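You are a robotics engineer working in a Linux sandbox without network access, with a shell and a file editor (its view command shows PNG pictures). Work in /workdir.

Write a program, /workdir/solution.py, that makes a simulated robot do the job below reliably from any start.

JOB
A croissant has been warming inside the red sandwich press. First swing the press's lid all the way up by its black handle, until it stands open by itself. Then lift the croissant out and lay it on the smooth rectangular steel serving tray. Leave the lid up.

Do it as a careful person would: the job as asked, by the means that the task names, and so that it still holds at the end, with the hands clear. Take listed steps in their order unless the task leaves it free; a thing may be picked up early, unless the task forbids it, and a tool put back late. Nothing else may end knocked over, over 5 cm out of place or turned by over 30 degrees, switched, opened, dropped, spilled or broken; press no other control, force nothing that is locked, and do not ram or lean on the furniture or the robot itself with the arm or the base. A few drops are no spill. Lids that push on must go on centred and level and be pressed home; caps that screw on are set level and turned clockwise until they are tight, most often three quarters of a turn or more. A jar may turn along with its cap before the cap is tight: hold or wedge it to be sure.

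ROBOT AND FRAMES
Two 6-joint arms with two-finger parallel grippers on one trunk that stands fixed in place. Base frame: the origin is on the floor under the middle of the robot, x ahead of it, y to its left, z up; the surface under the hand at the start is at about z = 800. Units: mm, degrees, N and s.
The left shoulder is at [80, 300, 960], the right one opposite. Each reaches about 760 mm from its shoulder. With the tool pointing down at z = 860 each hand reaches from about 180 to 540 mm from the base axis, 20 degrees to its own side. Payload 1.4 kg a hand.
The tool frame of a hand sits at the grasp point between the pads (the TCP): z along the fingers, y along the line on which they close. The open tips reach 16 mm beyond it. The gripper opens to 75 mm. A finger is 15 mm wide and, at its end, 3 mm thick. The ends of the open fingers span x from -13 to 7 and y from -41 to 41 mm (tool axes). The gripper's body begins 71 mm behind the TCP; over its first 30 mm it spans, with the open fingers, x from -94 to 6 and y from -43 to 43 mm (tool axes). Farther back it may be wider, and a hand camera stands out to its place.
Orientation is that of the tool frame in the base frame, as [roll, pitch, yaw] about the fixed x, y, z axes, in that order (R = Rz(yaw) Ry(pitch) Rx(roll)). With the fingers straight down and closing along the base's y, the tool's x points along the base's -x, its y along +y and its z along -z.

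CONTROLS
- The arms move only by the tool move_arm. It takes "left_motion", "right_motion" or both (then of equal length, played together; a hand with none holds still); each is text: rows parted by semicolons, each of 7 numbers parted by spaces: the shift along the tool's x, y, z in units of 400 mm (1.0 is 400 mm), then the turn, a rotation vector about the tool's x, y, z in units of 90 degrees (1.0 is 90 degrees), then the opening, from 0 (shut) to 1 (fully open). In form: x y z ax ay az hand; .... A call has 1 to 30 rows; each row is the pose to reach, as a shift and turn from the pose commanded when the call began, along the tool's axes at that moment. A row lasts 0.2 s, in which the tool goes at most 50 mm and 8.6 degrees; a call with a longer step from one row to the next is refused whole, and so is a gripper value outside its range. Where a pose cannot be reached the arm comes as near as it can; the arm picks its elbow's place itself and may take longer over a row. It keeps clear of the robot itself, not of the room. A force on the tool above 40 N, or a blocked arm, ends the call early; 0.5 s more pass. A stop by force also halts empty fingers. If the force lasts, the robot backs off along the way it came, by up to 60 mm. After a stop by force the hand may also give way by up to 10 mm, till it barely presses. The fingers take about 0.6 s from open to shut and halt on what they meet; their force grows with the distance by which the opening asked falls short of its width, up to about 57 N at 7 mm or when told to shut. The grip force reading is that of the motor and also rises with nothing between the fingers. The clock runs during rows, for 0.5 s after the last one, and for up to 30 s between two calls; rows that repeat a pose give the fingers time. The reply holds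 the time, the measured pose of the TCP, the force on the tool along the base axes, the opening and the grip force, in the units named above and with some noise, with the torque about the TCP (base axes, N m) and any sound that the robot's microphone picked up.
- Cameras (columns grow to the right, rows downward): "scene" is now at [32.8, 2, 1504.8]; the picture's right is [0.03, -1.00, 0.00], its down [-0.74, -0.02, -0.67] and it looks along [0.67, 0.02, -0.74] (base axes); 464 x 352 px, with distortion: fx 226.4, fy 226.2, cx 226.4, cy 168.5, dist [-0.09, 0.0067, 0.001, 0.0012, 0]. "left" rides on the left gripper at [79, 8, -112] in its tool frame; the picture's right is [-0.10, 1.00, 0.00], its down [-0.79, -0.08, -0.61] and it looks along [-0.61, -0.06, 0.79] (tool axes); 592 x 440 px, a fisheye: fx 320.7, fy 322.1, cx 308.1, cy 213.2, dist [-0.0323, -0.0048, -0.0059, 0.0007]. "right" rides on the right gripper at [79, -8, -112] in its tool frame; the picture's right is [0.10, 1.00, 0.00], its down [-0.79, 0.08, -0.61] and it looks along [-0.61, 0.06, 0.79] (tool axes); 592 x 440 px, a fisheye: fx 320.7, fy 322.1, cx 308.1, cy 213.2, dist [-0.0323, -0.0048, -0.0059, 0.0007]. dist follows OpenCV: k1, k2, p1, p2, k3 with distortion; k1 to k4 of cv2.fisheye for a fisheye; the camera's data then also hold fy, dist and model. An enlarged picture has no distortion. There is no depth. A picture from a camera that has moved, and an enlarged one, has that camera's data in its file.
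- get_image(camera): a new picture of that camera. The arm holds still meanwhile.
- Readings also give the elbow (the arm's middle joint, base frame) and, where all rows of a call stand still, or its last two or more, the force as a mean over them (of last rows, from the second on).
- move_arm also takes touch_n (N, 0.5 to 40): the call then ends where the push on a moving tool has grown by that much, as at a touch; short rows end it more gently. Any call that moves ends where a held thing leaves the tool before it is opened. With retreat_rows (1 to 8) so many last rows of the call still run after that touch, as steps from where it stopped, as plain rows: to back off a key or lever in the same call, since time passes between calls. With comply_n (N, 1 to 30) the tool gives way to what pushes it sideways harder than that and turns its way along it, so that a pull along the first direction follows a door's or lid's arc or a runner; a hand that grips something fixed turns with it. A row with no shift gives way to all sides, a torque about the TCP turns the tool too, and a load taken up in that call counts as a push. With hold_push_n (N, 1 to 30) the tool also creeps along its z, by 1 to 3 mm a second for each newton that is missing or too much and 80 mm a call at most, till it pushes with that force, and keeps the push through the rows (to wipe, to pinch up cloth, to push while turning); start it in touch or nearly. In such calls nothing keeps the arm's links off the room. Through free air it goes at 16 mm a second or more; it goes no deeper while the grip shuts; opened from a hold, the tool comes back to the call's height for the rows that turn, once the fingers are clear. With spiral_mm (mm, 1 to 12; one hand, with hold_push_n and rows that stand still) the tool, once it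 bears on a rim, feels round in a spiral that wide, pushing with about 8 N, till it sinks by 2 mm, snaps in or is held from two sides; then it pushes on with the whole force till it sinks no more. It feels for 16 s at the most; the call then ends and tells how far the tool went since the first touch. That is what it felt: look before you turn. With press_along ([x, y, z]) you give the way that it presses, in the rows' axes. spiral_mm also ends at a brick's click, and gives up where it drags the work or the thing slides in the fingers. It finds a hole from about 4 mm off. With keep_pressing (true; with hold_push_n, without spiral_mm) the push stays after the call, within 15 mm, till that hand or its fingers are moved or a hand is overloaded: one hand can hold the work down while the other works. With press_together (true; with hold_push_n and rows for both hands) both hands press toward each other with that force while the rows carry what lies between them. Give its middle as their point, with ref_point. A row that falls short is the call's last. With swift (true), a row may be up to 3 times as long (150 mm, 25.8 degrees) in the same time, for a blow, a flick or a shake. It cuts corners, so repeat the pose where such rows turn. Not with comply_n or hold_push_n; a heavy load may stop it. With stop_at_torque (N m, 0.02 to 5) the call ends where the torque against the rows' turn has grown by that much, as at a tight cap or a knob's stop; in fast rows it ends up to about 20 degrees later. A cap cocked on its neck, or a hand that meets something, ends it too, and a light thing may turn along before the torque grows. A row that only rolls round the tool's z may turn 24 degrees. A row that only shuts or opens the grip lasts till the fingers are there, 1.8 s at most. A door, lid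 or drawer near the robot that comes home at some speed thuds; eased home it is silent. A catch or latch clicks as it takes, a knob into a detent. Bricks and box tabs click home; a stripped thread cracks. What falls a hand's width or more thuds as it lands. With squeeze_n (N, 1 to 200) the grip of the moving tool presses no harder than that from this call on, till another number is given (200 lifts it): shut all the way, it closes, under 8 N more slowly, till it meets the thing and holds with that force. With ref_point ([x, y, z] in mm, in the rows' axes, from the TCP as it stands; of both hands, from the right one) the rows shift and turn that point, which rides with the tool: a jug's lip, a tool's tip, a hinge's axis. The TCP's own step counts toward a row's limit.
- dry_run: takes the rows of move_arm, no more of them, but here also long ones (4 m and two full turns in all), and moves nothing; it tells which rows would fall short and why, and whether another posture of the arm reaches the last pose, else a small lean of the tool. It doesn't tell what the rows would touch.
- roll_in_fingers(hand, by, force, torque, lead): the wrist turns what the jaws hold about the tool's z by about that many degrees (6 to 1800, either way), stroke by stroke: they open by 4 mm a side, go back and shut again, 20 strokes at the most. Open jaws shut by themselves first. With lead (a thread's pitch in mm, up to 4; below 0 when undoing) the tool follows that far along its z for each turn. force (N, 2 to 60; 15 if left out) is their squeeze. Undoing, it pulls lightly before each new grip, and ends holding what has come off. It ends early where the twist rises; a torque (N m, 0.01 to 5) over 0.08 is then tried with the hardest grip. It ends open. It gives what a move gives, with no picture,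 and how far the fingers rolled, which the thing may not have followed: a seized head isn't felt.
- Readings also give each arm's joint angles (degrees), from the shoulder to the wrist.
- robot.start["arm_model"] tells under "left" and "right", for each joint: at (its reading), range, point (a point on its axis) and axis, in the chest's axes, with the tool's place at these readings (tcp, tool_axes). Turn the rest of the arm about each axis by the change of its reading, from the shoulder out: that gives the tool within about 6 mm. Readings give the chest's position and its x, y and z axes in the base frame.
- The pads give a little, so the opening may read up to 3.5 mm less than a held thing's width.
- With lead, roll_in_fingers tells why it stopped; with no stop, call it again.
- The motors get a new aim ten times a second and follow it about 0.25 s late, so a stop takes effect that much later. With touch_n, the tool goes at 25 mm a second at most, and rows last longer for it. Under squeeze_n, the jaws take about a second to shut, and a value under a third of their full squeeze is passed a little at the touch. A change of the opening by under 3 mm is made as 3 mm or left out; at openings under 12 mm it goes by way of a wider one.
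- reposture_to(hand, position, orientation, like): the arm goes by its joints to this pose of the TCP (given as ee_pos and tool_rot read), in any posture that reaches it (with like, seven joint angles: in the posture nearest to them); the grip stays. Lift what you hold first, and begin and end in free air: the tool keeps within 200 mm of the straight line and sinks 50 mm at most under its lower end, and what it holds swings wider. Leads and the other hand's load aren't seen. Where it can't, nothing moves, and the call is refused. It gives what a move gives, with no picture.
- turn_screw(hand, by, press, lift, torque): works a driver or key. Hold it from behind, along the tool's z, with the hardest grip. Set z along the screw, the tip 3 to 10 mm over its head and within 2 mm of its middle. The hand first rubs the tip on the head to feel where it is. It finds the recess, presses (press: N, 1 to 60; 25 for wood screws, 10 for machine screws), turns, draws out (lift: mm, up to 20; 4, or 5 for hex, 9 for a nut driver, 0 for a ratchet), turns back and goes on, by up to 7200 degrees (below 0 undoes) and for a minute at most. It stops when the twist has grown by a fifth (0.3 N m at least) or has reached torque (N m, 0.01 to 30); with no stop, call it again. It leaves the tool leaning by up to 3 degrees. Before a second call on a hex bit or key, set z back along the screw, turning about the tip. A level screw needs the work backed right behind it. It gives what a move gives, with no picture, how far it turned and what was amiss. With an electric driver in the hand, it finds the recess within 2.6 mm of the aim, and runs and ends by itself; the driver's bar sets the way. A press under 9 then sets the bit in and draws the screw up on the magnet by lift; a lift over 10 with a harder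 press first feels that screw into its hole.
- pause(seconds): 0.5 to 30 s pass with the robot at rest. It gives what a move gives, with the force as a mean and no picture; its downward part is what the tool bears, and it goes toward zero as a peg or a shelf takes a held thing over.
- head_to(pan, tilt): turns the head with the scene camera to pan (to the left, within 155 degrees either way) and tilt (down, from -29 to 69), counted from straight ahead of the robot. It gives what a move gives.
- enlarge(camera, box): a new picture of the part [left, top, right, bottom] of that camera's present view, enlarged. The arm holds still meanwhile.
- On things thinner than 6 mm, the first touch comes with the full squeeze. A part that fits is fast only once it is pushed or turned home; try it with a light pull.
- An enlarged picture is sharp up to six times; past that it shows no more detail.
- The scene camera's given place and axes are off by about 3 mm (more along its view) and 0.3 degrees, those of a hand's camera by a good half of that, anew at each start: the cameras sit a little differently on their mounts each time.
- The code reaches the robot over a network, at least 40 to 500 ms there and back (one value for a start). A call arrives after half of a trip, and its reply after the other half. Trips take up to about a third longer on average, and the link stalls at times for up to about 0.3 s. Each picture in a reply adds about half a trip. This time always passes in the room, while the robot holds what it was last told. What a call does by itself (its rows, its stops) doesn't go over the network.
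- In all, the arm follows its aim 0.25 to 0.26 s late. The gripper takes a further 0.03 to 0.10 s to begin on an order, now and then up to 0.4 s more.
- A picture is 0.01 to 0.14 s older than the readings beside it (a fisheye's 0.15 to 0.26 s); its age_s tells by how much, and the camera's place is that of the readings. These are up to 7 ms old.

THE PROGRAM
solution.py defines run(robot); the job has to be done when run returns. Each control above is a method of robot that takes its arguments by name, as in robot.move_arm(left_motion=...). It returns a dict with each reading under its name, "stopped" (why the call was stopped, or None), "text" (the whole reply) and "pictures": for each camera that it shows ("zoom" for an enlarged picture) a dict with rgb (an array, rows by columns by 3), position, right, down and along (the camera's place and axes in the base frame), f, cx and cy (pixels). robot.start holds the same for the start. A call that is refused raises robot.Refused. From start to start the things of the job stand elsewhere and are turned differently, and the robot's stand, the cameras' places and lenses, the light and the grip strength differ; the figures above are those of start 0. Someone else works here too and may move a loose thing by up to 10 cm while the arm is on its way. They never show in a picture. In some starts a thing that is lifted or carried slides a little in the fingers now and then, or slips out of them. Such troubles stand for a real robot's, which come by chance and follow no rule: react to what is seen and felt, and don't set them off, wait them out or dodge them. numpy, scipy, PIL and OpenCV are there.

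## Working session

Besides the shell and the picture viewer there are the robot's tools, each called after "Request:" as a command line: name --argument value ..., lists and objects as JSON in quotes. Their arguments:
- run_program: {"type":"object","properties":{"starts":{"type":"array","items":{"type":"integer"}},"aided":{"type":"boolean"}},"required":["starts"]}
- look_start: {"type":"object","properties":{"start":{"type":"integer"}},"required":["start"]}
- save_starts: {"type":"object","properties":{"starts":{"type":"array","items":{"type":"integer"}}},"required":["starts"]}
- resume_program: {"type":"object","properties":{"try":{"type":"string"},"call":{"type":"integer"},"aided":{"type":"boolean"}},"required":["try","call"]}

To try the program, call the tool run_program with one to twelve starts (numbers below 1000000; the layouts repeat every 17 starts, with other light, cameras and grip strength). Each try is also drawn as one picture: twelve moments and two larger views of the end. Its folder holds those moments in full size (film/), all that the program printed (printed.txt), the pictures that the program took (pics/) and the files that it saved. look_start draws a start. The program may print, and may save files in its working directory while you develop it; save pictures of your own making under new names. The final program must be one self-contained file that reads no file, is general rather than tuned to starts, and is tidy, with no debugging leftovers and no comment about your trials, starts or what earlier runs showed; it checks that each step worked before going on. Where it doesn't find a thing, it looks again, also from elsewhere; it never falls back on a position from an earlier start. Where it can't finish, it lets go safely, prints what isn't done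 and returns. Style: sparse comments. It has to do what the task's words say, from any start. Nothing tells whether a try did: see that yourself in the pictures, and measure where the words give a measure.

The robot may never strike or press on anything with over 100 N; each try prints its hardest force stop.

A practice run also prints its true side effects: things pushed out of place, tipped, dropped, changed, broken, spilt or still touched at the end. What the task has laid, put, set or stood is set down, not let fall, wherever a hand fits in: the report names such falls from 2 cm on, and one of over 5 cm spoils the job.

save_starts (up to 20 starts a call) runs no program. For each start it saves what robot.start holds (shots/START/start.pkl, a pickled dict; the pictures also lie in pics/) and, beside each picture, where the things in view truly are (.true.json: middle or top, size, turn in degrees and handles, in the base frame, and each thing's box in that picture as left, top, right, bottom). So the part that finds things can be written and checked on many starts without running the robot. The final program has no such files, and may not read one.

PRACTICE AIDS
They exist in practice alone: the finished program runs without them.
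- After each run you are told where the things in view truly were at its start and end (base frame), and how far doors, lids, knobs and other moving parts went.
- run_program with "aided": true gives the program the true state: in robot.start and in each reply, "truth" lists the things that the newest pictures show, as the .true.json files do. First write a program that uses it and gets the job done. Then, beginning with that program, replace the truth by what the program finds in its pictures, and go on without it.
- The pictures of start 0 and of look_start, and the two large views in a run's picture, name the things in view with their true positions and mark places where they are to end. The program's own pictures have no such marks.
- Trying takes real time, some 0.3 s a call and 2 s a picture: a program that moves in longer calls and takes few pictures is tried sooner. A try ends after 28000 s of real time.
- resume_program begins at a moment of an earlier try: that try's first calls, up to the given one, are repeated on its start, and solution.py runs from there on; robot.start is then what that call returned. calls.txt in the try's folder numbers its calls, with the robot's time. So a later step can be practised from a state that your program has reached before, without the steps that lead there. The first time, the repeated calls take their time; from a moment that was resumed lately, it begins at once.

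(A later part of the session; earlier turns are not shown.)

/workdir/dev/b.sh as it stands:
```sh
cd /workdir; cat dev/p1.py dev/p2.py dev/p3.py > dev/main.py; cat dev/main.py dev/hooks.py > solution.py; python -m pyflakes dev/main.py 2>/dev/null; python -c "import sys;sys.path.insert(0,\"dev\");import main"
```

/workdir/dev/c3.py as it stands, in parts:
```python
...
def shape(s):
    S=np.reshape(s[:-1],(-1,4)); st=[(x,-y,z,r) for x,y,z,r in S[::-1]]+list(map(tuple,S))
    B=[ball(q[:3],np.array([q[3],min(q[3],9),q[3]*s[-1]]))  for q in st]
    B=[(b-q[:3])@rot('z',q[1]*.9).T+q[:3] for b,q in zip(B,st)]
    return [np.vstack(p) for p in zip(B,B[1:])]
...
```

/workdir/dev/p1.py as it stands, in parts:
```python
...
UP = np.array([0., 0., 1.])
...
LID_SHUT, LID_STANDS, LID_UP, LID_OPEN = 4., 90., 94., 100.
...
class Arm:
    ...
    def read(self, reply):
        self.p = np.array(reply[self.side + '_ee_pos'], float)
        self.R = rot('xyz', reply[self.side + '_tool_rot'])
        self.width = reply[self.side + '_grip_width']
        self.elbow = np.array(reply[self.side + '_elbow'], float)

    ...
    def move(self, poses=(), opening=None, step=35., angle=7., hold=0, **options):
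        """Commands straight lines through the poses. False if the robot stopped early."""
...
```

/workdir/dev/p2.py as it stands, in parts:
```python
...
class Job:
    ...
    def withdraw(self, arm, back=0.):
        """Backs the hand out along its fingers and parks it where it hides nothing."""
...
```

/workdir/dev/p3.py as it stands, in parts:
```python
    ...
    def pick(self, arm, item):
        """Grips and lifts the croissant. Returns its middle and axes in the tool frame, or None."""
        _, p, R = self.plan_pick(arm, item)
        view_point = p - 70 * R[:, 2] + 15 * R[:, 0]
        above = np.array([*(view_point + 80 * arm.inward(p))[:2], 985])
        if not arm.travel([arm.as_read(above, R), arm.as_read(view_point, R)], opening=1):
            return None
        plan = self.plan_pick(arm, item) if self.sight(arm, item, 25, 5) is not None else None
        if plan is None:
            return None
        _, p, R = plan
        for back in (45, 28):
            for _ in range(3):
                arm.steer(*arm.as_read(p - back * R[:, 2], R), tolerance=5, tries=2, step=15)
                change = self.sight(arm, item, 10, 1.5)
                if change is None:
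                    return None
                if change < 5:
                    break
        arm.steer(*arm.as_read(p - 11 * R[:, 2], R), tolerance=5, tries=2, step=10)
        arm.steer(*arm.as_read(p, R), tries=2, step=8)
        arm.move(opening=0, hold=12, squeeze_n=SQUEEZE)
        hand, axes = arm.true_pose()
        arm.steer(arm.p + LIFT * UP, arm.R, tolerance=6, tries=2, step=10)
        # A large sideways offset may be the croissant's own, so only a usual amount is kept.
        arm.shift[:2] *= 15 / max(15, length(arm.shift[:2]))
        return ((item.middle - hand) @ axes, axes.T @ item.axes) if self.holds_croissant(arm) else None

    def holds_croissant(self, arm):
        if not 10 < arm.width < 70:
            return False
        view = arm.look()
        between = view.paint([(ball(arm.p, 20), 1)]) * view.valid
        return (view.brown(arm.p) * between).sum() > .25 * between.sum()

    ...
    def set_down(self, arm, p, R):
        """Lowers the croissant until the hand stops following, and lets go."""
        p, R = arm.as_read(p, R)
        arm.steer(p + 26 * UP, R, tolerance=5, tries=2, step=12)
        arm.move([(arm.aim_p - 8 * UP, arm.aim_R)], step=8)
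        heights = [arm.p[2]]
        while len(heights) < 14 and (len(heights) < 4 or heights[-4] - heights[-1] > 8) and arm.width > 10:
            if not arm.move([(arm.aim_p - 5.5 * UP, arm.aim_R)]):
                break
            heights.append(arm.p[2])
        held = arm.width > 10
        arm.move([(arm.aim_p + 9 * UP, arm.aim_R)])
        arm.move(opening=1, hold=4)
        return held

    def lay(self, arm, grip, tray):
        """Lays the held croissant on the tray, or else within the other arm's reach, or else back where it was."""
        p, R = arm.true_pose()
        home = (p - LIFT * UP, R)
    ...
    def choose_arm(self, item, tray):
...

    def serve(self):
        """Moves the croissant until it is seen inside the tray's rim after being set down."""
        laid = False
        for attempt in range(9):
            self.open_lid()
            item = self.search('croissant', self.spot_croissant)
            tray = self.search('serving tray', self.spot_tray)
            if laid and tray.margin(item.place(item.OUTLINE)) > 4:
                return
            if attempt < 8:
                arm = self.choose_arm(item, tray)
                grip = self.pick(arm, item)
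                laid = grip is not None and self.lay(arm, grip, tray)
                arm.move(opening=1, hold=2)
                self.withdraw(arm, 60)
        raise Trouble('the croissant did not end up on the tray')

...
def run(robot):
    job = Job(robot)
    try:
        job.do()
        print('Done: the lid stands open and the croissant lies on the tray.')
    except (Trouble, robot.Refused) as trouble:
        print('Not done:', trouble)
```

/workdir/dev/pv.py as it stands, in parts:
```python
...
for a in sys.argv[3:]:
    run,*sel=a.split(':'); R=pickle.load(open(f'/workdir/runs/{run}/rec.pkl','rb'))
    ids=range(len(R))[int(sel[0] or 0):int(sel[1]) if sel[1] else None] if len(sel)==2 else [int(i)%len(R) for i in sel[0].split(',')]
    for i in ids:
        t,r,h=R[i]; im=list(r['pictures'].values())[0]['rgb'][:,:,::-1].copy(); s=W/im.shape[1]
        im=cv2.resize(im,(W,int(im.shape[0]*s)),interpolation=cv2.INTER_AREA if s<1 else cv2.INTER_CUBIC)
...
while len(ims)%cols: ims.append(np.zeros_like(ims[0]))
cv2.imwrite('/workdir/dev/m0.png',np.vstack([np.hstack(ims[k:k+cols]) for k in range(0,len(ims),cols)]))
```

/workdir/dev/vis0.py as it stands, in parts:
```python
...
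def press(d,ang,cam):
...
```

```bash
cd /workdir && ls runs/010_start27 runs/010_start27/film | head -60; grep -v 'swing\|see_press\|match_press' runs/010_start27/log.txt | cut -c1-190 | tail -62
```

```text
runs/010_start27:
calls.txt
film
film.png
log.txt
pics
printed.txt
rec.pkl
solution.py

runs/010_start27/film:
00_0s.png
01_7s.png
02_12s.png
03_24s.png
04_29s.png
05_42s.png
06_52s.png
07_68s.png
08_74s.png
09_90s.png
10_96s.png
11_108s.png
    match_hand [ 23.2  21.5 -24.6] [ 4.   3.  -2.6] 0.95
l <genexpr>.steer t16 p [334.1 210.2 952.2] lead [ 0.3  0.8 -2.6] [ 0.2  0.4 -0. ] F [-2. -2.  3.] w 53.0 sl 36  
l <genexpr>.steer t16 p [334.4 210.7 946.8] lead [ 0.2  0.7 -1.9] [ 0.1  0.4 -0. ] F [-1. -1.  2.] w 53.0 sl 36  
l <genexpr>.steer t18 p [375.5 212.  920.4] lead [ 2.2 -0.7  1.2] [-0.2 -0.2 -0.1] F [-4.  0.  2.] w 53.0 sl 38  
l open_lid.take_handle t21 p [377.4 210.9 922.6] lead [ 0.3  0.4 -1. ] [-0.2  0.3  0.2] F [-1. -0. -0.] w 21.5 sl 38  
l open_lid.release_handle t44 p [ 744.2  219.4 1202.2] lead [ 2.1 -6.5 -6.7] [-0.1  0.3 -0.8] F [-5.  1. -0.] w 48.8 sl 29  
l release_handle.withdraw t45 p [ 669.6  207.7 1163.3] lead [-4.6 -1.3  8.1] [-0.1 -0.9  0.3] F [10. -3.  1.] w 48.8 sl 52  
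l withdraw.travel t55 p [231.9 380.4 962.4] lead [-1.9 -0.4 -2.4] [-0.1  0.6  0. ] F [-2. -3. -2.] w 74.8 sl 40  
  pic 12 search.spot_croissant
    match_croissant [524.4 193.  873.   -0.2] 0.88
  pic 13 search.spot_croissant
    match_croissant [524.6 192.3 873.   -0.5] 0.95
  pic 14 spot_tray.tray_match
    match_tray [ 540.3 -158.9] 114.0 0.62
    plan_pick left 8 [524.6 194.  877.8] [ -0.3 -34.2 -94. ] [ -0.8 -94.   34.2]
    plan_lay left 888 [ 511.1 -148.1  830.4] [ 56.1 -11.9 -81.9] [78.4 39.5 47.9]
    plan_pick right 1165 [511.9 174.8 894.8] [ 41.5  57.  -70.9] [ 28.  -82.2 -49.7]
    plan_lay right 11 [ 522.9 -170.5  842.8] [ 70.    7.9 -70.9] [-41.7 -76.1 -49.7]
    plan_pick left 8 [524.6 194.  877.8] [ -0.3 -34.2 -94. ] [ -0.8 -94.   34.2]
l pick.travel t62 p [523.1 206.4 951.7] lead [ 1.6 -2.5 -3. ] [-0.3  0.6 -0. ] F [-11.  -0.  -3.] w 74.8 sl 11  
  pic 15 pick.sight
    match_hand [-10.9   0.   -0.8] [-0.   0.  -2.5] 0.92
    plan_pick left 8 [524.6 194.  877.8] [ -0.3 -34.2 -94. ] [ -0.8 -94.   34.2]
l pick.steer t64 p [536.2 209.1 924.4] lead [ 0.3 -0.9 -5.1] [-0.4  0.6  0.4] F [-9. -2. -2.] w 74.8 sl 22  
  pic 16 pick.sight
    match_hand [-10.3  -2.7   0.5] [-0.1  0.2 -2.9] 0.93
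l pick.steer t65 p [534.3 207.1 898.5] lead [ 0.8 -1.3  2.5] [-0.4 -0.1  0.4] F [6. 1. 1.] w 74.8 sl 33  
l pick.steer t66 p [533.8 206.7 898.9] lead [ 2.  -1.7  7.2] [-0.5 -0.9  0.2] F [ 3. -0. -0.] w 74.8 sl 33  
  pic 17 pick.sight
    match_hand [-6.3 -0.8 -0.3] [-0.2  0.1 -2.7] 0.92
l pick.steer t67 p [532.2 200.8 889.2] lead [ 0.7 -3.9  6.4] [-0.5 -0.9  0. ] F [11.  1.  1.] w 74.8 sl 42  
l pick.steer t68 p [531.6 197.3 884.7] lead [ 0.  -6.4 -0.2] [-0.4 -0.3 -0.5] F [6. 2. 2.] w 74.5 sl 47  
l pick.steer t69 p [531.9 196.1 883.9] lead [-1.  -7.7 -6. ] [-0.4  0.6 -0.8] F [4. 2. 3.] w 74.5 sl 47  
l serve.pick t74 p [530.7 191.  882.4] lead [ 0.2 -2.6 -4.5] [-0.1  0.5 -0.3] F [-4. -0.  1.] w 39.5 sl 47  
l pick.steer t76 p [529.1 191.5 901.6] lead [ 1.7 -1.8  4.6] [-0.1 -0.7 -0.2] F [-2.  0. -2.] w 36.0 sl 37  
l pick.steer t76 p [531.1 191.5 904.8] lead [ 1.3 -2.3  8.2] [-0.2 -1.2 -0.3] F [ 0. -0. -1.] w 36.0 sl 37  
  pic 18 g.holds_croissant ('croissant', [524.0, 185.0, 892.0], '')
    holds_croissant left True
  pic 19 recheck_tray.tray_match ('croissant', [524.0, 185.0, 892.0], '')
    match_tray [ 539.3 -156.6] 114.0 0.74
    plan_lay left 1028 [ 522.4 -141.6  835.8] [ 59.4 -13.5 -79.3] [76.3 40.7 50.2]
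l carry.travel t88 p [ 530.3 -139.2  869.1] lead [-1.7 -1.6 -1. ] [ 0.4 -0.9 -0.2] F [-9. 12. -1.] w 31.0 sl 10  
  pic 20 g.holds_croissant
    holds_croissant left True
  pic 21 recheck_tray.tray_match
    match_tray [ 551.4 -164.5] 112.0 0.37
l set_down.steer t90 p [ 525.7 -141.9  858.5] lead [ 1.3 -0.5  2.6] [ 0.1 -1.2  0.1] F [ 3. -4.  0.] w 31.0 sl 12  
l lay.set_down t91 p [ 526.3 -143.2  853.7] lead [ 0.7  0.8 -0.6] [ 0.5 -0.9  0.1] F [ 0. -1.  1.] w 31.0 sl 13  
l lay.set_down t92 p [ 527.9 -143.7  850.1] lead [-0.9  1.3 -2.5] [ 0.9 -0.3 -0.1] F [  8. -11.  -0.] w 31.0 sl 14  
l lay.set_down t92 p [ 528.8 -143.8  848.4] lead [-1.8  1.4 -6.3] [ 0.9  0.3 -0.3] F [ 1. -1.  1.] w 31.0 sl 14  
l lay.set_down t93 p [ 528.9 -144.8  847.6] lead [ -1.9   2.4 -11. ] [ 1.1  0.5 -0.2] F [-4.  5.  2.] w 31.0 sl 15  
l lay.set_down t94 p [ 528.8 -145.1  849.1] lead [-1.8  2.7 -3.5] [ 1.1  0.5 -0.1] F [ 0. -1. -1.] w 31.0 sl 14  
l lay.set_down t96 p [ 532.  -149.4  857.3] lead [ -5.    7.  -11.7] [ 2.8  1.8 -0.3] F [ 6. -6.  1.] w 74.2 sl 14  
l do.serve t97 p [ 532.  -149.4  857.3] lead [ -5.    7.  -11.7] [ 2.8  1.8 -0.3] F [ 5. -6.  2.] w 74.5 sl 14  
l serve.withdraw t98 p [ 488.9 -133.   882.4] lead [-0.2 -1.4  8.7] [-0.4 -0.6  0.1] F [-0.  2. -0.] w 74.5 sl 22  
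l withdraw.travel t106 p [228.3 379.4 959.3] lead [1.7 0.6 0.7] [-0.2 -0.3  0.8] F [-2. -2. -2.] w 74.5 sl 40  
  pic 23 search.spot_croissant
    match_croissant [ 551.4 -112.9  821.   100.5] 0.76
  pic 24 search.spot_croissant
    match_croissant [ 546.4 -112.   821.    98.7] 0.85
  pic 25 spot_tray.tray_match
    match_tray [ 532.3 -150.7] 112.0 0.59
```

View /workdir/runs/010_start27/film.png

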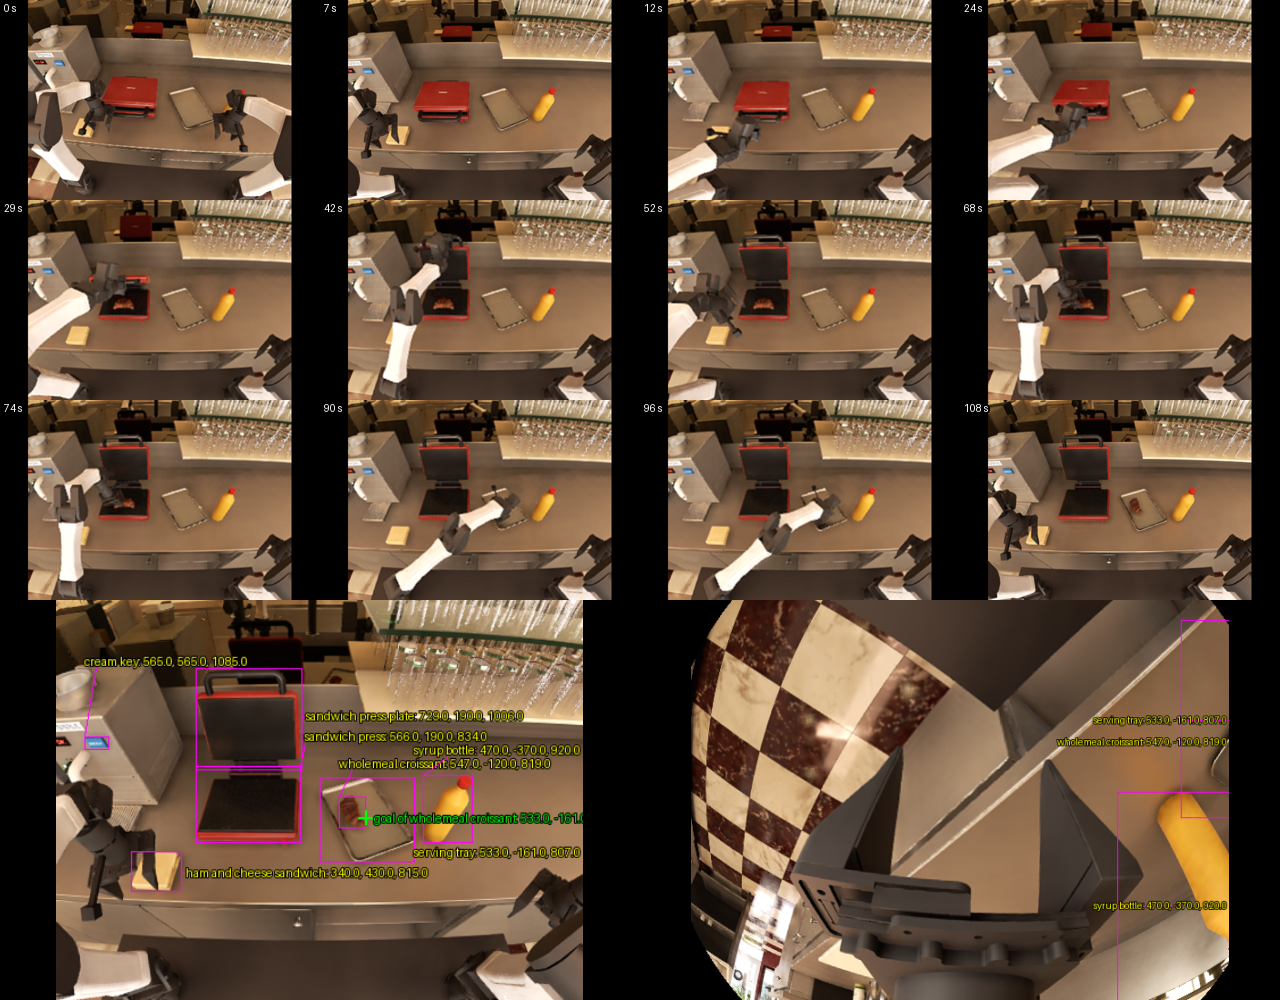

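```bash
cd /workdir && python - <<'E'
import re
s=open('dev/p3.py').read()
s=s.replace("""        held = arm.width > 10
        arm.move([(arm.aim_p + 9 * UP, arm.aim_R)])
        arm.move(opening=1, hold=4)
        return held
""","""        held = arm.width > 10
        arm.move([(arm.aim_p + 9 * UP, arm.aim_R)])
        # The lower finger of a leaning hand sinks as it opens, so the hand rises with it.
        rise = abs(arm.R[2, 1]) * (75 - arm.width) / 2
        for opening in np.linspace(arm.width / 75, 1, 3)[1:]:
            arm.move([(arm.aim_p + rise / 2 * UP, arm.aim_R)], opening=opening, hold=1)
        return held
""")
s=s.replace("""        return ((item.middle - hand) @ axes, axes.T @ item.axes) if self.holds_croissant(arm) else None
""","""        if self.holds_croissant(arm):
            return (item.middle - hand) @ axes, axes.T @ item.axes
        if arm.width > 10:
            self.set_down(arm, hand, axes)
        return None
""")
s=s.replace("""            if attempt < 8:
                arm = self.choose_arm(item, tray)
                grip = self.pick(arm, item)
                laid = grip is not None and self.lay(arm, grip, tray)
                arm.move(opening=1, hold=2)
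                self.withdraw(arm, 60)
""","""            if attempt < 8:
                laid = self.move_croissant(item, tray)
""")
s=s.replace("""    def serve(self):
""","""    def move_croissant(self, item, tray):
        arm = self.choose_arm(item, tray)
        try:
            grip = self.pick(arm, item)
            return grip is not None and self.lay(arm, grip, tray)
        finally:
            arm.move(opening=1, hold=2)
            self.withdraw(arm, 60)

    def serve(self):
""")
s=s.replace("""        print('Not done:', trouble)
""","""        lid = '' if job.press and job.press.lid >= LID_UP else 'the lid does not stand open, and '
        print('Not done: %sthe croissant is not known to lie on the tray (%s).' % (lid, trouble))
""")
open('dev/p3.py','w').write(s)
E
sh dev/b.sh
```

```text
(no output)
```

Request:
run_program --starts '[34,35,36,37,38,40,41,43,45,46,47,48]' --aided true

```text
start 34: the program ran to its end; ended at 101 s after 78 calls; force stops 0; side effects: none; picture: runs/011_start34/film.png
truly, at the start (base frame, mm): sandwich press plate middle [545.0, 140.0, 903.0], turned to 4.3 degrees (shut 0.0, open 100.0); serving tray middle [503.0, -198.0, 807.0], turned -142.0 degrees; ham and cheese sandwich middle [340.0, 380.0, 815.0]; syrup bottle middle [470.0, -420.0, 920.0], turned -180.0 degrees; sandwich press switch middle [429.0, 30.0, 828.0], turned to -7.0 degrees (shut -7.0, open 7.0); sandwich press middle [566.0, 140.0, 834.0], turned -90.0 degrees; cream key middle [565.0, 515.0, 1085.0], slid to -0.0 (shut 0.0, open 4.0); power switch of the cream whipper middle [559.0, 645.0, 1000.0], turned to 90.0 degrees (shut 0.0, open 90.0); highball middle [742.0, -320.0, 1145.0], turned -105.0 degrees
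truly, at the end (base frame, mm): sandwich press plate middle [729.0, 140.0, 1006.0], turned to 100.0 degrees (shut 0.0, open 100.0); wholemeal croissant middle [479.0, -153.0, 820.0]; serving tray middle [501.0, -197.0, 807.0], turned -142.0 degrees; ham and cheese sandwich middle [340.0, 380.0, 815.0]; syrup bottle middle [470.0, -420.0, 920.0], turned -180.0 degrees; cream key middle [565.0, 515.0, 1085.0], slid to -0.0 (shut 0.0, open 4.0); sandwich press switch middle [429.0, 30.0, 828.0], turned to -7.0 degrees (shut -7.0, open 7.0); power switch of the cream whipper middle [559.0, 645.0, 1000.0], turned to 90.0 degrees (shut 0.0, open 90.0); sandwich press middle [566.0, 140.0, 834.0], turned -90.0 degrees
truly, parts that move: sandwich press plate turns from 0 (shut) to 100 (open) degrees: 4.3 at the start, 4.3 to 100 on the way, 100 at the end; sandwich press switch turns from -7 (shut) to 7 (open) degrees: -7 at the start, -7 to -7 on the way, -7 at the end; cream key slides from 0 (shut) to 4 (open) mm: -0 at the start, -0 to -0 on the way, -0 at the end; power switch of the cream whipper turns from 0 (shut) to 90 (open) degrees: 90 at the start, 90 to 90 on the way, 90 at the end; cream well lid turns from 0 (shut) to 88 (open) degrees: -0 at the start, -0 to -0 on the way, -0 at the end
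Done: the lid stands open and the croissant lies on the tray.

start 35: the program ran to its end; ended at 114 s after 74 calls; force stops 0; side effects: none; picture: runs/011_start35/film.png
truly, at the start (base frame, mm): sandwich press plate middle [545.0, 190.0, 903.0], turned to 4.3 degrees (shut 0.0, open 100.0); wholemeal croissant middle [517.0, 190.0, 869.0]; serving tray middle [448.0, -176.0, 807.0], turned 175.0 degrees; ham and cheese sandwich middle [340.0, 430.0, 815.0]; syrup bottle middle [470.0, -370.0, 920.0], turned -180.0 degrees; sandwich press switch middle [429.0, 80.0, 828.0], turned to -7.0 degrees (shut -7.0, open 7.0); sandwich press middle [566.0, 190.0, 834.0], turned -90.0 degrees; cream key middle [565.0, 565.0, 1085.0], slid to -0.0 (shut 0.0, open 4.0)
truly, at the end (base frame, mm): sandwich press plate middle [729.0, 190.0, 1006.0], turned to 100.0 degrees (shut 0.0, open 100.0); wholemeal croissant middle [448.0, -152.0, 820.0]; serving tray middle [445.0, -176.0, 807.0], turned 175.0 degrees; ham and cheese sandwich middle [340.0, 430.0, 815.0]; syrup bottle middle [470.0, -370.0, 920.0], turned -180.0 degrees; sandwich press switch middle [429.0, 80.0, 828.0], turned to -7.0 degrees (shut -7.0, open 7.0); sandwich press middle [566.0, 190.0, 834.0], turned -90.0 degrees; cream key middle [565.0, 565.0, 1085.0], slid to -0.0 (shut 0.0, open 4.0)
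truly, parts that move: sandwich press plate turns from 0 (shut) to 100 (open) degrees: 4.3 at the start, 4 to 100 on the way, 100 at the end; sandwich press switch turns from -7 (shut) to 7 (open) degrees: -7 at the start, -7 to -7 on the way, -7 at the end; cream key slides from 0 (shut) to 4 (open) mm: -0 at the start, -0 to -0 on the way, -0 at the end; cream well lid turns from 0 (shut) to 88 (open) degrees: -0 at the start, -0 to -0 on the way, -0 at the end
Done: the lid stands open and the croissant lies on the tray.

start 36: the program ran to its end; ended at 94 s after 77 calls; force stops 0; side effects: none; picture: runs/011_start36/film.png
truly, at the start (base frame, mm): sandwich press plate middle [595.0, 190.0, 903.0], turned to 4.3 degrees (shut 0.0, open 100.0); wholemeal croissant middle [567.0, 190.0, 869.0]; serving tray middle [455.0, -155.0, 807.0], turned 116.0 degrees; ham and cheese sandwich middle [390.0, 430.0, 815.0]; syrup bottle middle [520.0, -370.0, 920.0], turned -180.0 degrees; sandwich press switch middle [479.0, 80.0, 828.0], turned to -7.0 degrees (shut -7.0, open 7.0); sandwich press middle [616.0, 190.0, 834.0], turned -90.0 degrees
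truly, at the end (base frame, mm): sandwich press plate middle [779.0, 190.0, 1006.0], turned to 100.0 degrees (shut 0.0, open 100.0); wholemeal croissant middle [433.0, -169.0, 820.0]; serving tray middle [452.0, -154.0, 807.0], turned 117.0 degrees; ham and cheese sandwich middle [390.0, 430.0, 815.0]; syrup bottle middle [520.0, -370.0, 920.0], turned -180.0 degrees; sandwich press switch middle [479.0, 80.0, 828.0], turned to -7.0 degrees (shut -7.0, open 7.0); sandwich press middle [616.0, 190.0, 834.0], turned -90.0 degrees
truly, parts that move: sandwich press plate turns from 0 (shut) to 100 (open) degrees: 4.3 at the start, 4.3 to 100 on the way, 100 at the end; sandwich press switch turns from -7 (shut) to 7 (open) degrees: -7 at the start, -7 to -7 on the way, -7 at the end; cream key slides from 0 (shut) to 4 (open) mm: -0 at the start, -0 to -0 on the way, -0 at the end; cream well lid turns from 0 (shut) to 88 (open) degrees: -0 at the start, -0 to -0 on the way, -0 at the end
Done: the lid stands open and the croissant lies on the tray.

start 37: the program ran to its end; ended at 95 s after 75 calls; force stops 0; side effects: none; picture: runs/011_start37/film.png
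truly, at the start (base frame, mm): sandwich press plate middle [595.0, 190.0, 903.0], turned to 4.3 degrees (shut 0.0, open 100.0); wholemeal croissant middle [567.0, 190.0, 869.0]; serving tray middle [497.0, -148.0, 807.0], turned -169.0 degrees; ham and cheese sandwich middle [390.0, 430.0, 815.0]; syrup bottle middle [520.0, -370.0, 920.0], turned -180.0 degrees; sandwich press switch middle [479.0, 80.0, 828.0], turned to -7.0 degrees (shut -7.0, open 7.0); sandwich press middle [616.0, 190.0, 834.0], turned -90.0 degrees
truly, at the end (base frame, mm): sandwich press plate middle [779.0, 190.0, 1006.0], turned to 100.0 degrees (shut 0.0, open 100.0); wholemeal croissant middle [500.0, -126.0, 820.0]; serving tray middle [495.0, -148.0, 807.0], turned -169.0 degrees; ham and cheese sandwich middle [390.0, 430.0, 815.0]; syrup bottle middle [520.0, -370.0, 920.0], turned -180.0 degrees; sandwich press switch middle [479.0, 80.0, 828.0], turned to -7.0 degrees (shut -7.0, open 7.0); sandwich press middle [616.0, 190.0, 834.0], turned -90.0 degrees; cream key middle [615.0, 565.0, 1085.0], slid to -0.0 (shut 0.0, open 4.0)
truly, parts that move: sandwich press plate turns from 0 (shut) to 100 (open) degrees: 4.3 at the start, 4.3 to 100 on the way, 100 at the end; sandwich press switch turns from -7 (shut) to 7 (open) degrees: -7 at the start, -7 to -7 on the way, -7 at the end; cream key slides from 0 (shut) to 4 (open) mm: -0 at the start, -0 to -0 on the way, -0 at the end; cream well lid turns from 0 (shut) to 88 (open) degrees: -0 at the start, -0 to -0 on the way, -0 at the end
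Done: the lid stands open and the croissant lies on the tray.

start 38: the program ran to its end; ended at 92 s after 72 calls; force stops 0; side effects: none; picture: runs/011_start38/film.png
truly, at the start (base frame, mm): sandwich press plate middle [595.0, 190.0, 903.0], turned to 4.3 degrees (shut 0.0, open 100.0); wholemeal croissant middle [567.0, 190.0, 869.0]; serving tray middle [539.0, -157.0, 807.0], turned -81.0 degrees; ham and cheese sandwich middle [390.0, 430.0, 815.0]; syrup bottle middle [520.0, -370.0, 920.0], turned -180.0 degrees; sandwich press switch middle [479.0, 80.0, 828.0], turned to -7.0 degrees (shut -7.0, open 7.0); sandwich press middle [616.0, 190.0, 834.0], turned -90.0 degrees
truly, at the end (base frame, mm): sandwich press plate middle [780.0, 190.0, 1006.0], turned to 100.0 degrees (shut 0.0, open 100.0); wholemeal croissant middle [523.0, -183.0, 820.0]; serving tray middle [536.0, -157.0, 807.0], turned -81.0 degrees; ham and cheese sandwich middle [390.0, 430.0, 815.0]; syrup bottle middle [520.0, -370.0, 920.0], turned -180.0 degrees; sandwich press switch middle [479.0, 81.0, 828.0], turned to -7.0 degrees (shut -7.0, open 7.0); sandwich press middle [616.0, 190.0, 834.0], turned -90.0 degrees; cream key middle [615.0, 565.0, 1085.0], slid to -0.0 (shut 0.0, open 4.0)
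truly, parts that move: sandwich press plate turns from 0 (shut) to 100 (open) degrees: 4.3 at the start, 4.3 to 100 on the way, 100 at the end; sandwich press switch turns from -7 (shut) to 7 (open) degrees: -7 at the start, -7 to -7 on the way, -7 at the end; cream key slides from 0 (shut) to 4 (open) mm: -0 at the start, -0 to -0 on the way, -0 at the end; cream well lid turns from 0 (shut) to 88 (open) degrees: -0 at the start, -0 to -0 on the way, -0 at the end
Done: the lid stands open and the croissant lies on the tray.

start 40: the program ran to its end; ended at 126 s after 75 calls; force stops 0; side effects: none; picture: runs/011_start40/film.png
truly, at the start (base frame, mm): sandwich press plate middle [545.0, 190.0, 903.0], turned to 4.3 degrees (shut 0.0, open 100.0); wholemeal croissant middle [517.0, 190.0, 869.0]; serving tray middle [507.0, -168.0, 807.0], turned 94.0 degrees; ham and cheese sandwich middle [340.0, 430.0, 815.0]; syrup bottle middle [470.0, -370.0, 920.0], turned -180.0 degrees; sandwich press switch middle [429.0, 80.0, 828.0], turned to -7.0 degrees (shut -7.0, open 7.0); sandwich press middle [566.0, 190.0, 834.0], turned -90.0 degrees; cream key middle [565.0, 565.0, 1085.0], slid to -0.0 (shut 0.0, open 4.0)
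truly, at the end (base frame, mm): sandwich press plate middle [729.0, 190.0, 1006.0], turned to 100.0 degrees (shut 0.0, open 100.0); wholemeal croissant middle [473.0, -166.0, 820.0]; serving tray middle [506.0, -160.0, 807.0], turned 92.0 degrees; ham and cheese sandwich middle [340.0, 430.0, 815.0]; syrup bottle middle [470.0, -370.0, 920.0], turned -180.0 degrees; sandwich press switch middle [429.0, 80.0, 828.0], turned to -7.0 degrees (shut -7.0, open 7.0); cream key middle [565.0, 565.0, 1085.0], slid to -0.0 (shut 0.0, open 4.0); sandwich press middle [566.0, 190.0, 834.0], turned -90.0 degrees
truly, parts that move: sandwich press plate turns from 0 (shut) to 100 (open) degrees: 4.3 at the start, 4.3 to 100 on the way, 100 at the end; sandwich press switch turns from -7 (shut) to 7 (open) degrees: -7 at the start, -7 to -7 on the way, -7 at the end; cream key slides from 0 (shut) to 4 (open) mm: -0 at the start, -0 to -0 on the way, -0 at the end; cream well lid turns from 0 (shut) to 88 (open) degrees: -0 at the start, -0 to -0 on the way, -0 at the end
Done: the lid stands open and the croissant lies on the tray.

start 41: the program ran to its end; ended at 92 s after 72 calls; force stops 0; side effects: none; picture: runs/011_start41/film.png
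truly, at the start (base frame, mm): sandwich press plate middle [595.0, 140.0, 903.0], turned to 4.3 degrees (shut 0.0, open 100.0); wholemeal croissant middle [567.0, 140.0, 869.0]; serving tray middle [405.0, -181.0, 807.0], turned 1.0 degrees; ham and cheese sandwich middle [390.0, 380.0, 815.0]; syrup bottle middle [520.0, -420.0, 920.0], turned -180.0 degrees; sandwich press switch middle [479.0, 30.0, 828.0], turned to -7.0 degrees (shut -7.0, open 7.0); sandwich press middle [616.0, 140.0, 834.0], turned -90.0 degrees; cream key middle [615.0, 515.0, 1085.0], slid to -0.0 (shut 0.0, open 4.0)
truly, at the end (base frame, mm): sandwich press plate middle [779.0, 140.0, 1006.0], turned to 100.0 degrees (shut 0.0, open 100.0); wholemeal croissant middle [419.0, -177.0, 820.0]; serving tray middle [403.0, -181.0, 807.0], turned 1.0 degrees; ham and cheese sandwich middle [390.0, 380.0, 815.0]; syrup bottle middle [520.0, -420.0, 920.0], turned -180.0 degrees; cream key middle [615.0, 515.0, 1085.0], slid to -0.0 (shut 0.0, open 4.0); sandwich press switch middle [479.0, 30.0, 828.0], turned to -7.0 degrees (shut -7.0, open 7.0)
truly, parts that move: sandwich press plate turns from 0 (shut) to 100 (open) degrees: 4.3 at the start, 4.3 to 100 on the way, 100 at the end; sandwich press switch turns from -7 (shut) to 7 (open) degrees: -7 at the start, -7 to -7 on the way, -7 at the end; cream key slides from 0 (shut) to 4 (open) mm: -0 at the start, -0 to -0 on the way, -0 at the end; cream well lid turns from 0 (shut) to 88 (open) degrees: -0 at the start, -0 to -0 on the way, -0 at the end
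Done: the lid stands open and the croissant lies on the tray.

start 43: the program ran to its end; ended at 110 s after 76 calls; force stops 0; side effects: none; picture: runs/011_start43/film.png
truly, at the start (base frame, mm): sandwich press plate middle [545.0, 190.0, 903.0], turned to 4.3 degrees (shut 0.0, open 100.0); wholemeal croissant middle [517.0, 190.0, 869.0]; serving tray middle [403.0, -143.0, 807.0], turned -167.0 degrees; ham and cheese sandwich middle [340.0, 430.0, 815.0]; syrup bottle middle [470.0, -370.0, 920.0], turned -180.0 degrees; sandwich press switch middle [429.0, 80.0, 828.0], turned to -7.0 degrees (shut -7.0, open 7.0); sandwich press middle [566.0, 190.0, 834.0], turned -90.0 degrees; cream key middle [565.0, 565.0, 1085.0], slid to -0.0 (shut 0.0, open 4.0)
truly, at the end (base frame, mm): sandwich press plate middle [729.0, 190.0, 1006.0], turned to 100.0 degrees (shut 0.0, open 100.0); wholemeal croissant middle [406.0, -112.0, 819.0]; serving tray middle [403.0, -143.0, 807.0], turned -167.0 degrees; ham and cheese sandwich middle [340.0, 430.0, 815.0]; syrup bottle middle [470.0, -370.0, 920.0], turned -180.0 degrees; sandwich press switch middle [429.0, 80.0, 828.0], turned to -7.0 degrees (shut -7.0, open 7.0); sandwich press middle [566.0, 190.0, 834.0], turned -90.0 degrees; cream key middle [565.0, 565.0, 1085.0], slid to -0.0 (shut 0.0, open 4.0)
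truly, parts that move: sandwich press plate turns from 0 (shut) to 100 (open) degrees: 4.3 at the start, 4.1 to 100 on the way, 100 at the end; sandwich press switch turns from -7 (shut) to 7 (open) degrees: -7 at the start, -7 to -7 on the way, -7 at the end; cream key slides from 0 (shut) to 4 (open) mm: -0 at the start, -0 to -0 on the way, -0 at the end; cream well lid turns from 0 (shut) to 88 (open) degrees: -0 at the start, -0 to -0 on the way, -0 at the end
Done: the lid stands open and the croissant lies on the tray.

start 45: the program ran to its end; ended at 97 s after 76 calls; force stops 0; side effects: none; picture: runs/011_start45/film.png
truly, at the start (base frame, mm): sandwich press plate middle [595.0, 140.0, 903.0], turned to 4.3 degrees (shut 0.0, open 100.0); wholemeal croissant middle [567.0, 140.0, 869.0]; serving tray middle [517.0, -160.0, 807.0], turned -78.0 degrees; ham and cheese sandwich middle [390.0, 380.0, 815.0]; syrup bottle middle [520.0, -420.0, 920.0], turned -180.0 degrees; sandwich press switch middle [479.0, 30.0, 828.0], turned to -7.0 degrees (shut -7.0, open 7.0); sandwich press middle [616.0, 140.0, 834.0], turned -90.0 degrees; cream key middle [615.0, 515.0, 1085.0], slid to -0.0 (shut 0.0, open 4.0)
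truly, at the end (base frame, mm): sandwich press plate middle [779.0, 140.0, 1006.0], turned to 100.0 degrees (shut 0.0, open 100.0); wholemeal croissant middle [491.0, -175.0, 820.0]; serving tray middle [517.0, -160.0, 807.0], turned -78.0 degrees; ham and cheese sandwich middle [390.0, 380.0, 815.0]; syrup bottle middle [520.0, -420.0, 920.0], turned -180.0 degrees; cream key middle [615.0, 515.0, 1085.0], slid to -0.0 (shut 0.0, open 4.0); sandwich press switch middle [479.0, 30.0, 828.0], turned to -7.0 degrees (shut -7.0, open 7.0)
truly, parts that move: sandwich press plate turns from 0 (shut) to 100 (open) degrees: 4.3 at the start, 4.3 to 100 on the way, 100 at the end; sandwich press switch turns from -7 (shut) to 7 (open) degrees: -7 at the start, -7 to -7 on the way, -7 at the end; cream key slides from 0 (shut) to 4 (open) mm: -0 at the start, -0 to -0 on the way, -0 at the end; cream well lid turns from 0 (shut) to 88 (open) degrees: -0 at the start, -0 to -0 on the way, -0 at the end
Done: the lid stands open and the croissant lies on the tray.

start 46: the program ran to its end; ended at 102 s after 76 calls; force stops 0; side effects: none; picture: runs/011_start46/film.png
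truly, at the start (base frame, mm): sandwich press plate middle [545.0, 190.0, 903.0], turned to 4.3 degrees (shut 0.0, open 100.0); wholemeal croissant middle [517.0, 190.0, 869.0]; serving tray middle [358.0, -129.0, 807.0], turned -7.0 degrees; ham and cheese sandwich middle [340.0, 430.0, 815.0]; syrup bottle middle [470.0, -370.0, 920.0], turned -180.0 degrees; sandwich press switch middle [429.0, 80.0, 828.0], turned to -7.0 degrees (shut -7.0, open 7.0); sandwich press middle [566.0, 190.0, 834.0], turned -90.0 degrees; cream key middle [565.0, 565.0, 1085.0], slid to -0.0 (shut 0.0, open 4.0)
truly, at the end (base frame, mm): sandwich press plate middle [729.0, 190.0, 1006.0], turned to 100.0 degrees (shut 0.0, open 100.0); wholemeal croissant middle [371.0, -113.0, 820.0]; serving tray middle [359.0, -130.0, 807.0], turned -8.0 degrees; ham and cheese sandwich middle [340.0, 430.0, 815.0]; syrup bottle middle [470.0, -370.0, 920.0], turned -180.0 degrees; sandwich press switch middle [429.0, 80.0, 828.0], turned to -7.0 degrees (shut -7.0, open 7.0); sandwich press middle [566.0, 190.0, 834.0], turned -90.0 degrees; cream key middle [565.0, 565.0, 1085.0], slid to -0.0 (shut 0.0, open 4.0)
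truly, parts that move: sandwich press plate turns from 0 (shut) to 100 (open) degrees: 4.3 at the start, 4.3 to 100 on the way, 100 at the end; sandwich press switch turns from -7 (shut) to 7 (open) degrees: -7 at the start, -7 to -7 on the way, -7 at the end; cream key slides from 0 (shut) to 4 (open) mm: -0 at the start, -0 to -0 on the way, -0 at the end; cream well lid turns from 0 (shut) to 88 (open) degrees: -0 at the start, -0 to -0 on the way, -0 at the end
Done: the lid stands open and the croissant lies on the tray.

start 47: the program ran to its end; ended at 116 s after 72 calls; force stops 0; side effects: none; picture: runs/011_start47/film.png
truly, at the start (base frame, mm): sandwich press plate middle [545.0, 190.0, 903.0], turned to 4.3 degrees (shut 0.0, open 100.0); wholemeal croissant middle [517.0, 190.0, 869.0]; serving tray middle [450.0, -157.0, 807.0], turned 57.0 degrees; ham and cheese sandwich middle [340.0, 430.0, 815.0]; syrup bottle middle [470.0, -370.0, 920.0], turned -180.0 degrees; sandwich press switch middle [429.0, 80.0, 828.0], turned to -7.0 degrees (shut -7.0, open 7.0); sandwich press middle [566.0, 190.0, 834.0], turned -90.0 degrees; cream key middle [565.0, 565.0, 1085.0], slid to -0.0 (shut 0.0, open 4.0)
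truly, at the end (base frame, mm): sandwich press plate middle [729.0, 190.0, 1006.0], turned to 100.0 degrees (shut 0.0, open 100.0); wholemeal croissant middle [398.0, -117.0, 820.0]; serving tray middle [450.0, -157.0, 807.0], turned 57.0 degrees; ham and cheese sandwich middle [340.0, 430.0, 815.0]; syrup bottle middle [470.0, -370.0, 920.0], turned -180.0 degrees; sandwich press switch middle [429.0, 80.0, 828.0], turned to -7.0 degrees (shut -7.0, open 7.0); sandwich press middle [566.0, 190.0, 834.0], turned -90.0 degrees; cream key middle [565.0, 565.0, 1085.0], slid to -0.0 (shut 0.0, open 4.0)
truly, parts that move: sandwich press plate turns from 0 (shut) to 100 (open) degrees: 4.3 at the start, 4.3 to 100 on the way, 100 at the end; sandwich press switch turns from -7 (shut) to 7 (open) degrees: -7 at the start, -7 to -7 on the way, -7 at the end; cream key slides from 0 (shut) to 4 (open) mm: -0 at the start, -0 to -0 on the way, -0 at the end; cream well lid turns from 0 (shut) to 88 (open) degrees: -0 at the start, -0 to -0 on the way, -0 at the end
Done: the lid stands open and the croissant lies on the tray.

start 48: the program ran to its end; ended at 97 s after 72 calls; force stops 0; side effects: none; picture: runs/011_start48/film.png
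truly, at the start (base frame, mm): sandwich press plate middle [545.0, 190.0, 903.0], turned to 4.3 degrees (shut 0.0, open 100.0); wholemeal croissant middle [517.0, 190.0, 869.0]; serving tray middle [422.0, -140.0, 807.0], turned 160.0 degrees; ham and cheese sandwich middle [340.0, 430.0, 815.0]; syrup bottle middle [470.0, -370.0, 920.0], turned -180.0 degrees; sandwich press switch middle [429.0, 80.0, 828.0], turned to -7.0 degrees (shut -7.0, open 7.0); sandwich press middle [566.0, 190.0, 834.0], turned -90.0 degrees; cream key middle [565.0, 565.0, 1085.0], slid to -0.0 (shut 0.0, open 4.0)
truly, at the end (base frame, mm): sandwich press plate middle [729.0, 190.0, 1006.0], turned to 100.0 degrees (shut 0.0, open 100.0); wholemeal croissant middle [422.0, -130.0, 820.0]; serving tray middle [421.0, -140.0, 807.0], turned 160.0 degrees; ham and cheese sandwich middle [340.0, 430.0, 815.0]; syrup bottle middle [470.0, -370.0, 920.0], turned -180.0 degrees; sandwich press switch middle [429.0, 80.0, 828.0], turned to -7.0 degrees (shut -7.0, open 7.0); sandwich press middle [566.0, 190.0, 834.0], turned -90.0 degrees; cream key middle [565.0, 565.0, 1085.0], slid to -0.0 (shut 0.0, open 4.0)
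truly, parts that move: sandwich press plate turns from 0 (shut) to 100 (open) degrees: 4.3 at the start, 4.3 to 100 on the way, 100 at the end; sandwich press switch turns from -7 (shut) to 7 (open) degrees: -7 at the start, -7 to -7 on the way, -7 at the end; cream key slides from 0 (shut) to 4 (open) mm: -0 at the start, -0 to -0 on the way, -0 at the end; cream well lid turns from 0 (shut) to 88 (open) degrees: -0 at the start, -0 to -0 on the way, -0 at the end
Done: the lid stands open and the croissant lies on the tray.
```

```bash
cd /workdir && for d in runs/011_*; do echo "== $d"; grep 'plan_lay' $d/log.txt | tail -1 | cut -c1-120; grep -E 'serve.pick|move_croissant.pick|carry.travel' $d/log.txt | sed 's/.*\(w [0-9.]*\).*/\1/' | tr '\n' ' '; grep 'set_down' $d/log.txt | sed 's/.*t[0-9]* p \[.* \([0-9.]*\) *\] lead \[[^]]*\] \[.*/\1/' | tr '\n' ' '; echo; grep 'match_croissant\|match_tray' $d/log.txt | tail -2 | tr '\n' ' '; echo; done
```

```text
== runs/011_start34
    plan_lay left 838 [ 468.1 -147.5  833.1] [ 11.8 -40.5 -90.7] [-63.1 -73.6  24.7]
w 43.2 w 35.8 851.4 848.8 843.4 840.6 837.1 837.2 837.4 841.3  
    match_croissant [ 468.1 -150.6  821.   -44. ] 0.88     match_tray [ 497.3 -197.5] 38.0 0.78 
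== runs/011_start35
    plan_lay left 117 [ 449.5 -151.8  832. ] [ -0.2 -36.2 -93.2] [-41.8 -84.6  33. ]
w 39.3 w 35.6 857.7 847.6 846.1 837.4 835.6 832.8 832.6 833.1 835.3  
    match_croissant [ 446.1 -152.5  821.   -30.3] 0.84     match_tray [ 444.4 -173.3] 176.0 0.71 
== runs/011_start36
    plan_lay left 112 [ 434.3 -167.9  836.1] [  2.8 -38.7 -92.2] [-61.6 -73.3  28.9]
w 38.7 w 35.1 859.2 854.6 846.2 841.1 836.6 833.4 832.6 832.4 833.1 835.9 839.3 
    match_croissant [ 426.2 -164.4  821.   -43.2] 0.82     match_tray [ 449.7 -151. ] 116.0 0.73 
== runs/011_start37
    plan_lay left 194 [ 496.8 -122.1  835. ] [ 17.  -35.3 -92. ] [-45.1 -85.8  24.6]
w 37.4 w 33.6 851.6 843.9 841.1 835.8 832.9 829.8 829.4 829.7 833.4 837.2 
    match_croissant [ 495.9 -128.4  821.   -33.9] 0.85     match_tray [ 489.4 -148.9] 12.0 0.56 
== runs/011_start38
    plan_lay left 777 [ 515.7 -175.3  833.4] [ 26.1 -54.4 -79.8] [-51.3 -77.8  36.3]
w 40.0 w 36.5 854.5 851.3 848.2 841.5 837.8 833.4 831.4 829.8 829.6 835.1 840.6 
    match_croissant [ 522.5 -183.9  821.   -22.6] 0.85     match_tray [ 541.8 -163. ] 100.0 0.65 
== runs/011_start40
    plan_lay left 686 [ 467.6 -157.7  832.2] [ 37.4 -17.1 -91.1] [88.4 36.4 29.5]
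w 42.2 w 35.0 855.5  842.7 835.2 831.1 828.7 826.9  827.3 830.8 834.4 
    match_croissant [ 462.3 -161.3  821.    95.2] 0.81     match_tray [ 500. -155.] 90.0 0.63 
== runs/011_start41
    plan_lay left 124 [ 417.9 -178.2  830.6] [  1.9 -39.2 -92. ] [-61.8 -72.8  29.7]
w 39.4 w 35.7  850.5  839.3 834.7 833.8 833.9 833.7 836.4  
    match_croissant [ 418.6 -181.6  821.   -40.7] 0.89     match_tray [ 395.  -187.5] 0.0 0.6 
== runs/011_start43
    plan_lay left 150 [ 408.8 -117.5  831.2] [-10.8 -26.6 -95.8] [-58.2 -76.4  27.7]
w 41.1 w 37.4 854.3 849.5 844.7 838.6 834.7 831.5 830.7 831.6 832.4 832.9 
    match_croissant [ 408.9 -106.8  821.   -42.9] 0.9     match_tray [ 402.4 -136.7] 12.0 0.66 
== runs/011_start45
    plan_lay left 592 [ 489.  -176.5  833.2] [ 29.4 -49.3 -81.9] [-65.4 -72.9  20.4]
w 38.4 w 35.0 865.9 858.7 857.7 853.4  852.5  860.3 
    match_croissant [ 482.7 -169.9  821.   -43. ] 0.86     match_tray [ 518.5 -165.7] 102.0 0.56 
== runs/011_start46
    plan_lay left 18 [ 362.  -119.   823.8] [-16.2 -21.1 -96.4] [-56.2 -78.3  26.6]
w 39.6 w 36.1 854.9 849.9   832.4 827.3 826.2 826.1 826.4  827.6 
    match_croissant [ 366.2 -108.   821.   -40.6] 0.82     match_tray [ 355.1 -121.4] 172.0 0.63 
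== runs/011_start47
    plan_lay left 446 [ 395.4 -118.2  825. ] [ -6.4 -18.2 -98.1] [-58.5 -78.9  18.5]
w 41.7 w 37.8 850.9 843.6 839.3 833.8  827.1 826.8 827.2 828.1 828.3 
    match_croissant [ 390.8 -114.8  821.   -43.4] 0.85     match_tray [ 445.6 -150.1] 58.0 0.74 
== runs/011_start48
    plan_lay left 43 [ 416.  -130.7  829.9] [ -3.4 -21.9 -97.5] [-58.7 -78.5  19.7]
w 43.9 w 43.9 851.2 846.2 838.1 832.4 829.5 828.5 828.4 828.9 830.9 831.3 
    match_croissant [ 413.8 -128.   821.   -44.1] 0.84     match_tray [ 420.9 -133.4] 160.0 0.74 
```

```bash
cd /workdir && cat dev/pv.py; python - <<'E'
import pickle,glob,cv2,numpy as np
ims=[]
for d in sorted(glob.glob('runs/011_*')):
    R=pickle.load(open(d+'/rec.pkl','rb'))
    tag,r,h=R[-1]
    im=r['pictures']['zoom']['rgb']
    im=cv2.resize(im,(400,int(400*im.shape[0]/im.shape[1])))
    im=cv2.resize(im,(400,280))
    cv2.putText(im,d[-2:],(5,20),0,.7,(255,255,255),2)
    ims.append(im)
M=np.vstack([np.hstack(ims[i:i+4]) for i in range(0,12,4)])
cv2.imwrite('dev/m0.png',M[:,:,::-1])
E
```

```text
import sys,pickle,cv2,numpy as np
# pv.py cols W run:from:to | run:i,j
cols=int(sys.argv[1]); W=int(sys.argv[2]); ims=[]
for a in sys.argv[3:]:
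    run,*sel=a.split(':'); R=pickle.load(open(f'/workdir/runs/{run}/rec.pkl','rb'))
    ids=range(len(R))[int(sel[0] or 0):int(sel[1]) if sel[1] else None] if len(sel)==2 else [int(i)%len(R) for i in sel[0].split(',')]
    for i in ids:
        t,r,h=R[i]; im=list(r['pictures'].values())[0]['rgb'][:,:,::-1].copy(); s=W/im.shape[1]
        im=cv2.resize(im,(W,int(im.shape[0]*s)),interpolation=cv2.INTER_AREA if s<1 else cv2.INTER_CUBIC)
        cv2.putText(im,f'{run} {i} {t}',(3,14),0,0.42,(0,255,0),1); ims.append(im)
H=max(i.shape[0] for i in ims)
ims=[np.pad(i,((0,H-i.shape[0]),(0,0),(0,0))) for i in ims]
while len(ims)%cols: ims.append(np.zeros_like(ims[0]))
cv2.imwrite('/workdir/dev/m0.png',np.vstack([np.hstack(ims[k:k+cols]) for k in range(0,len(ims),cols)]))
```

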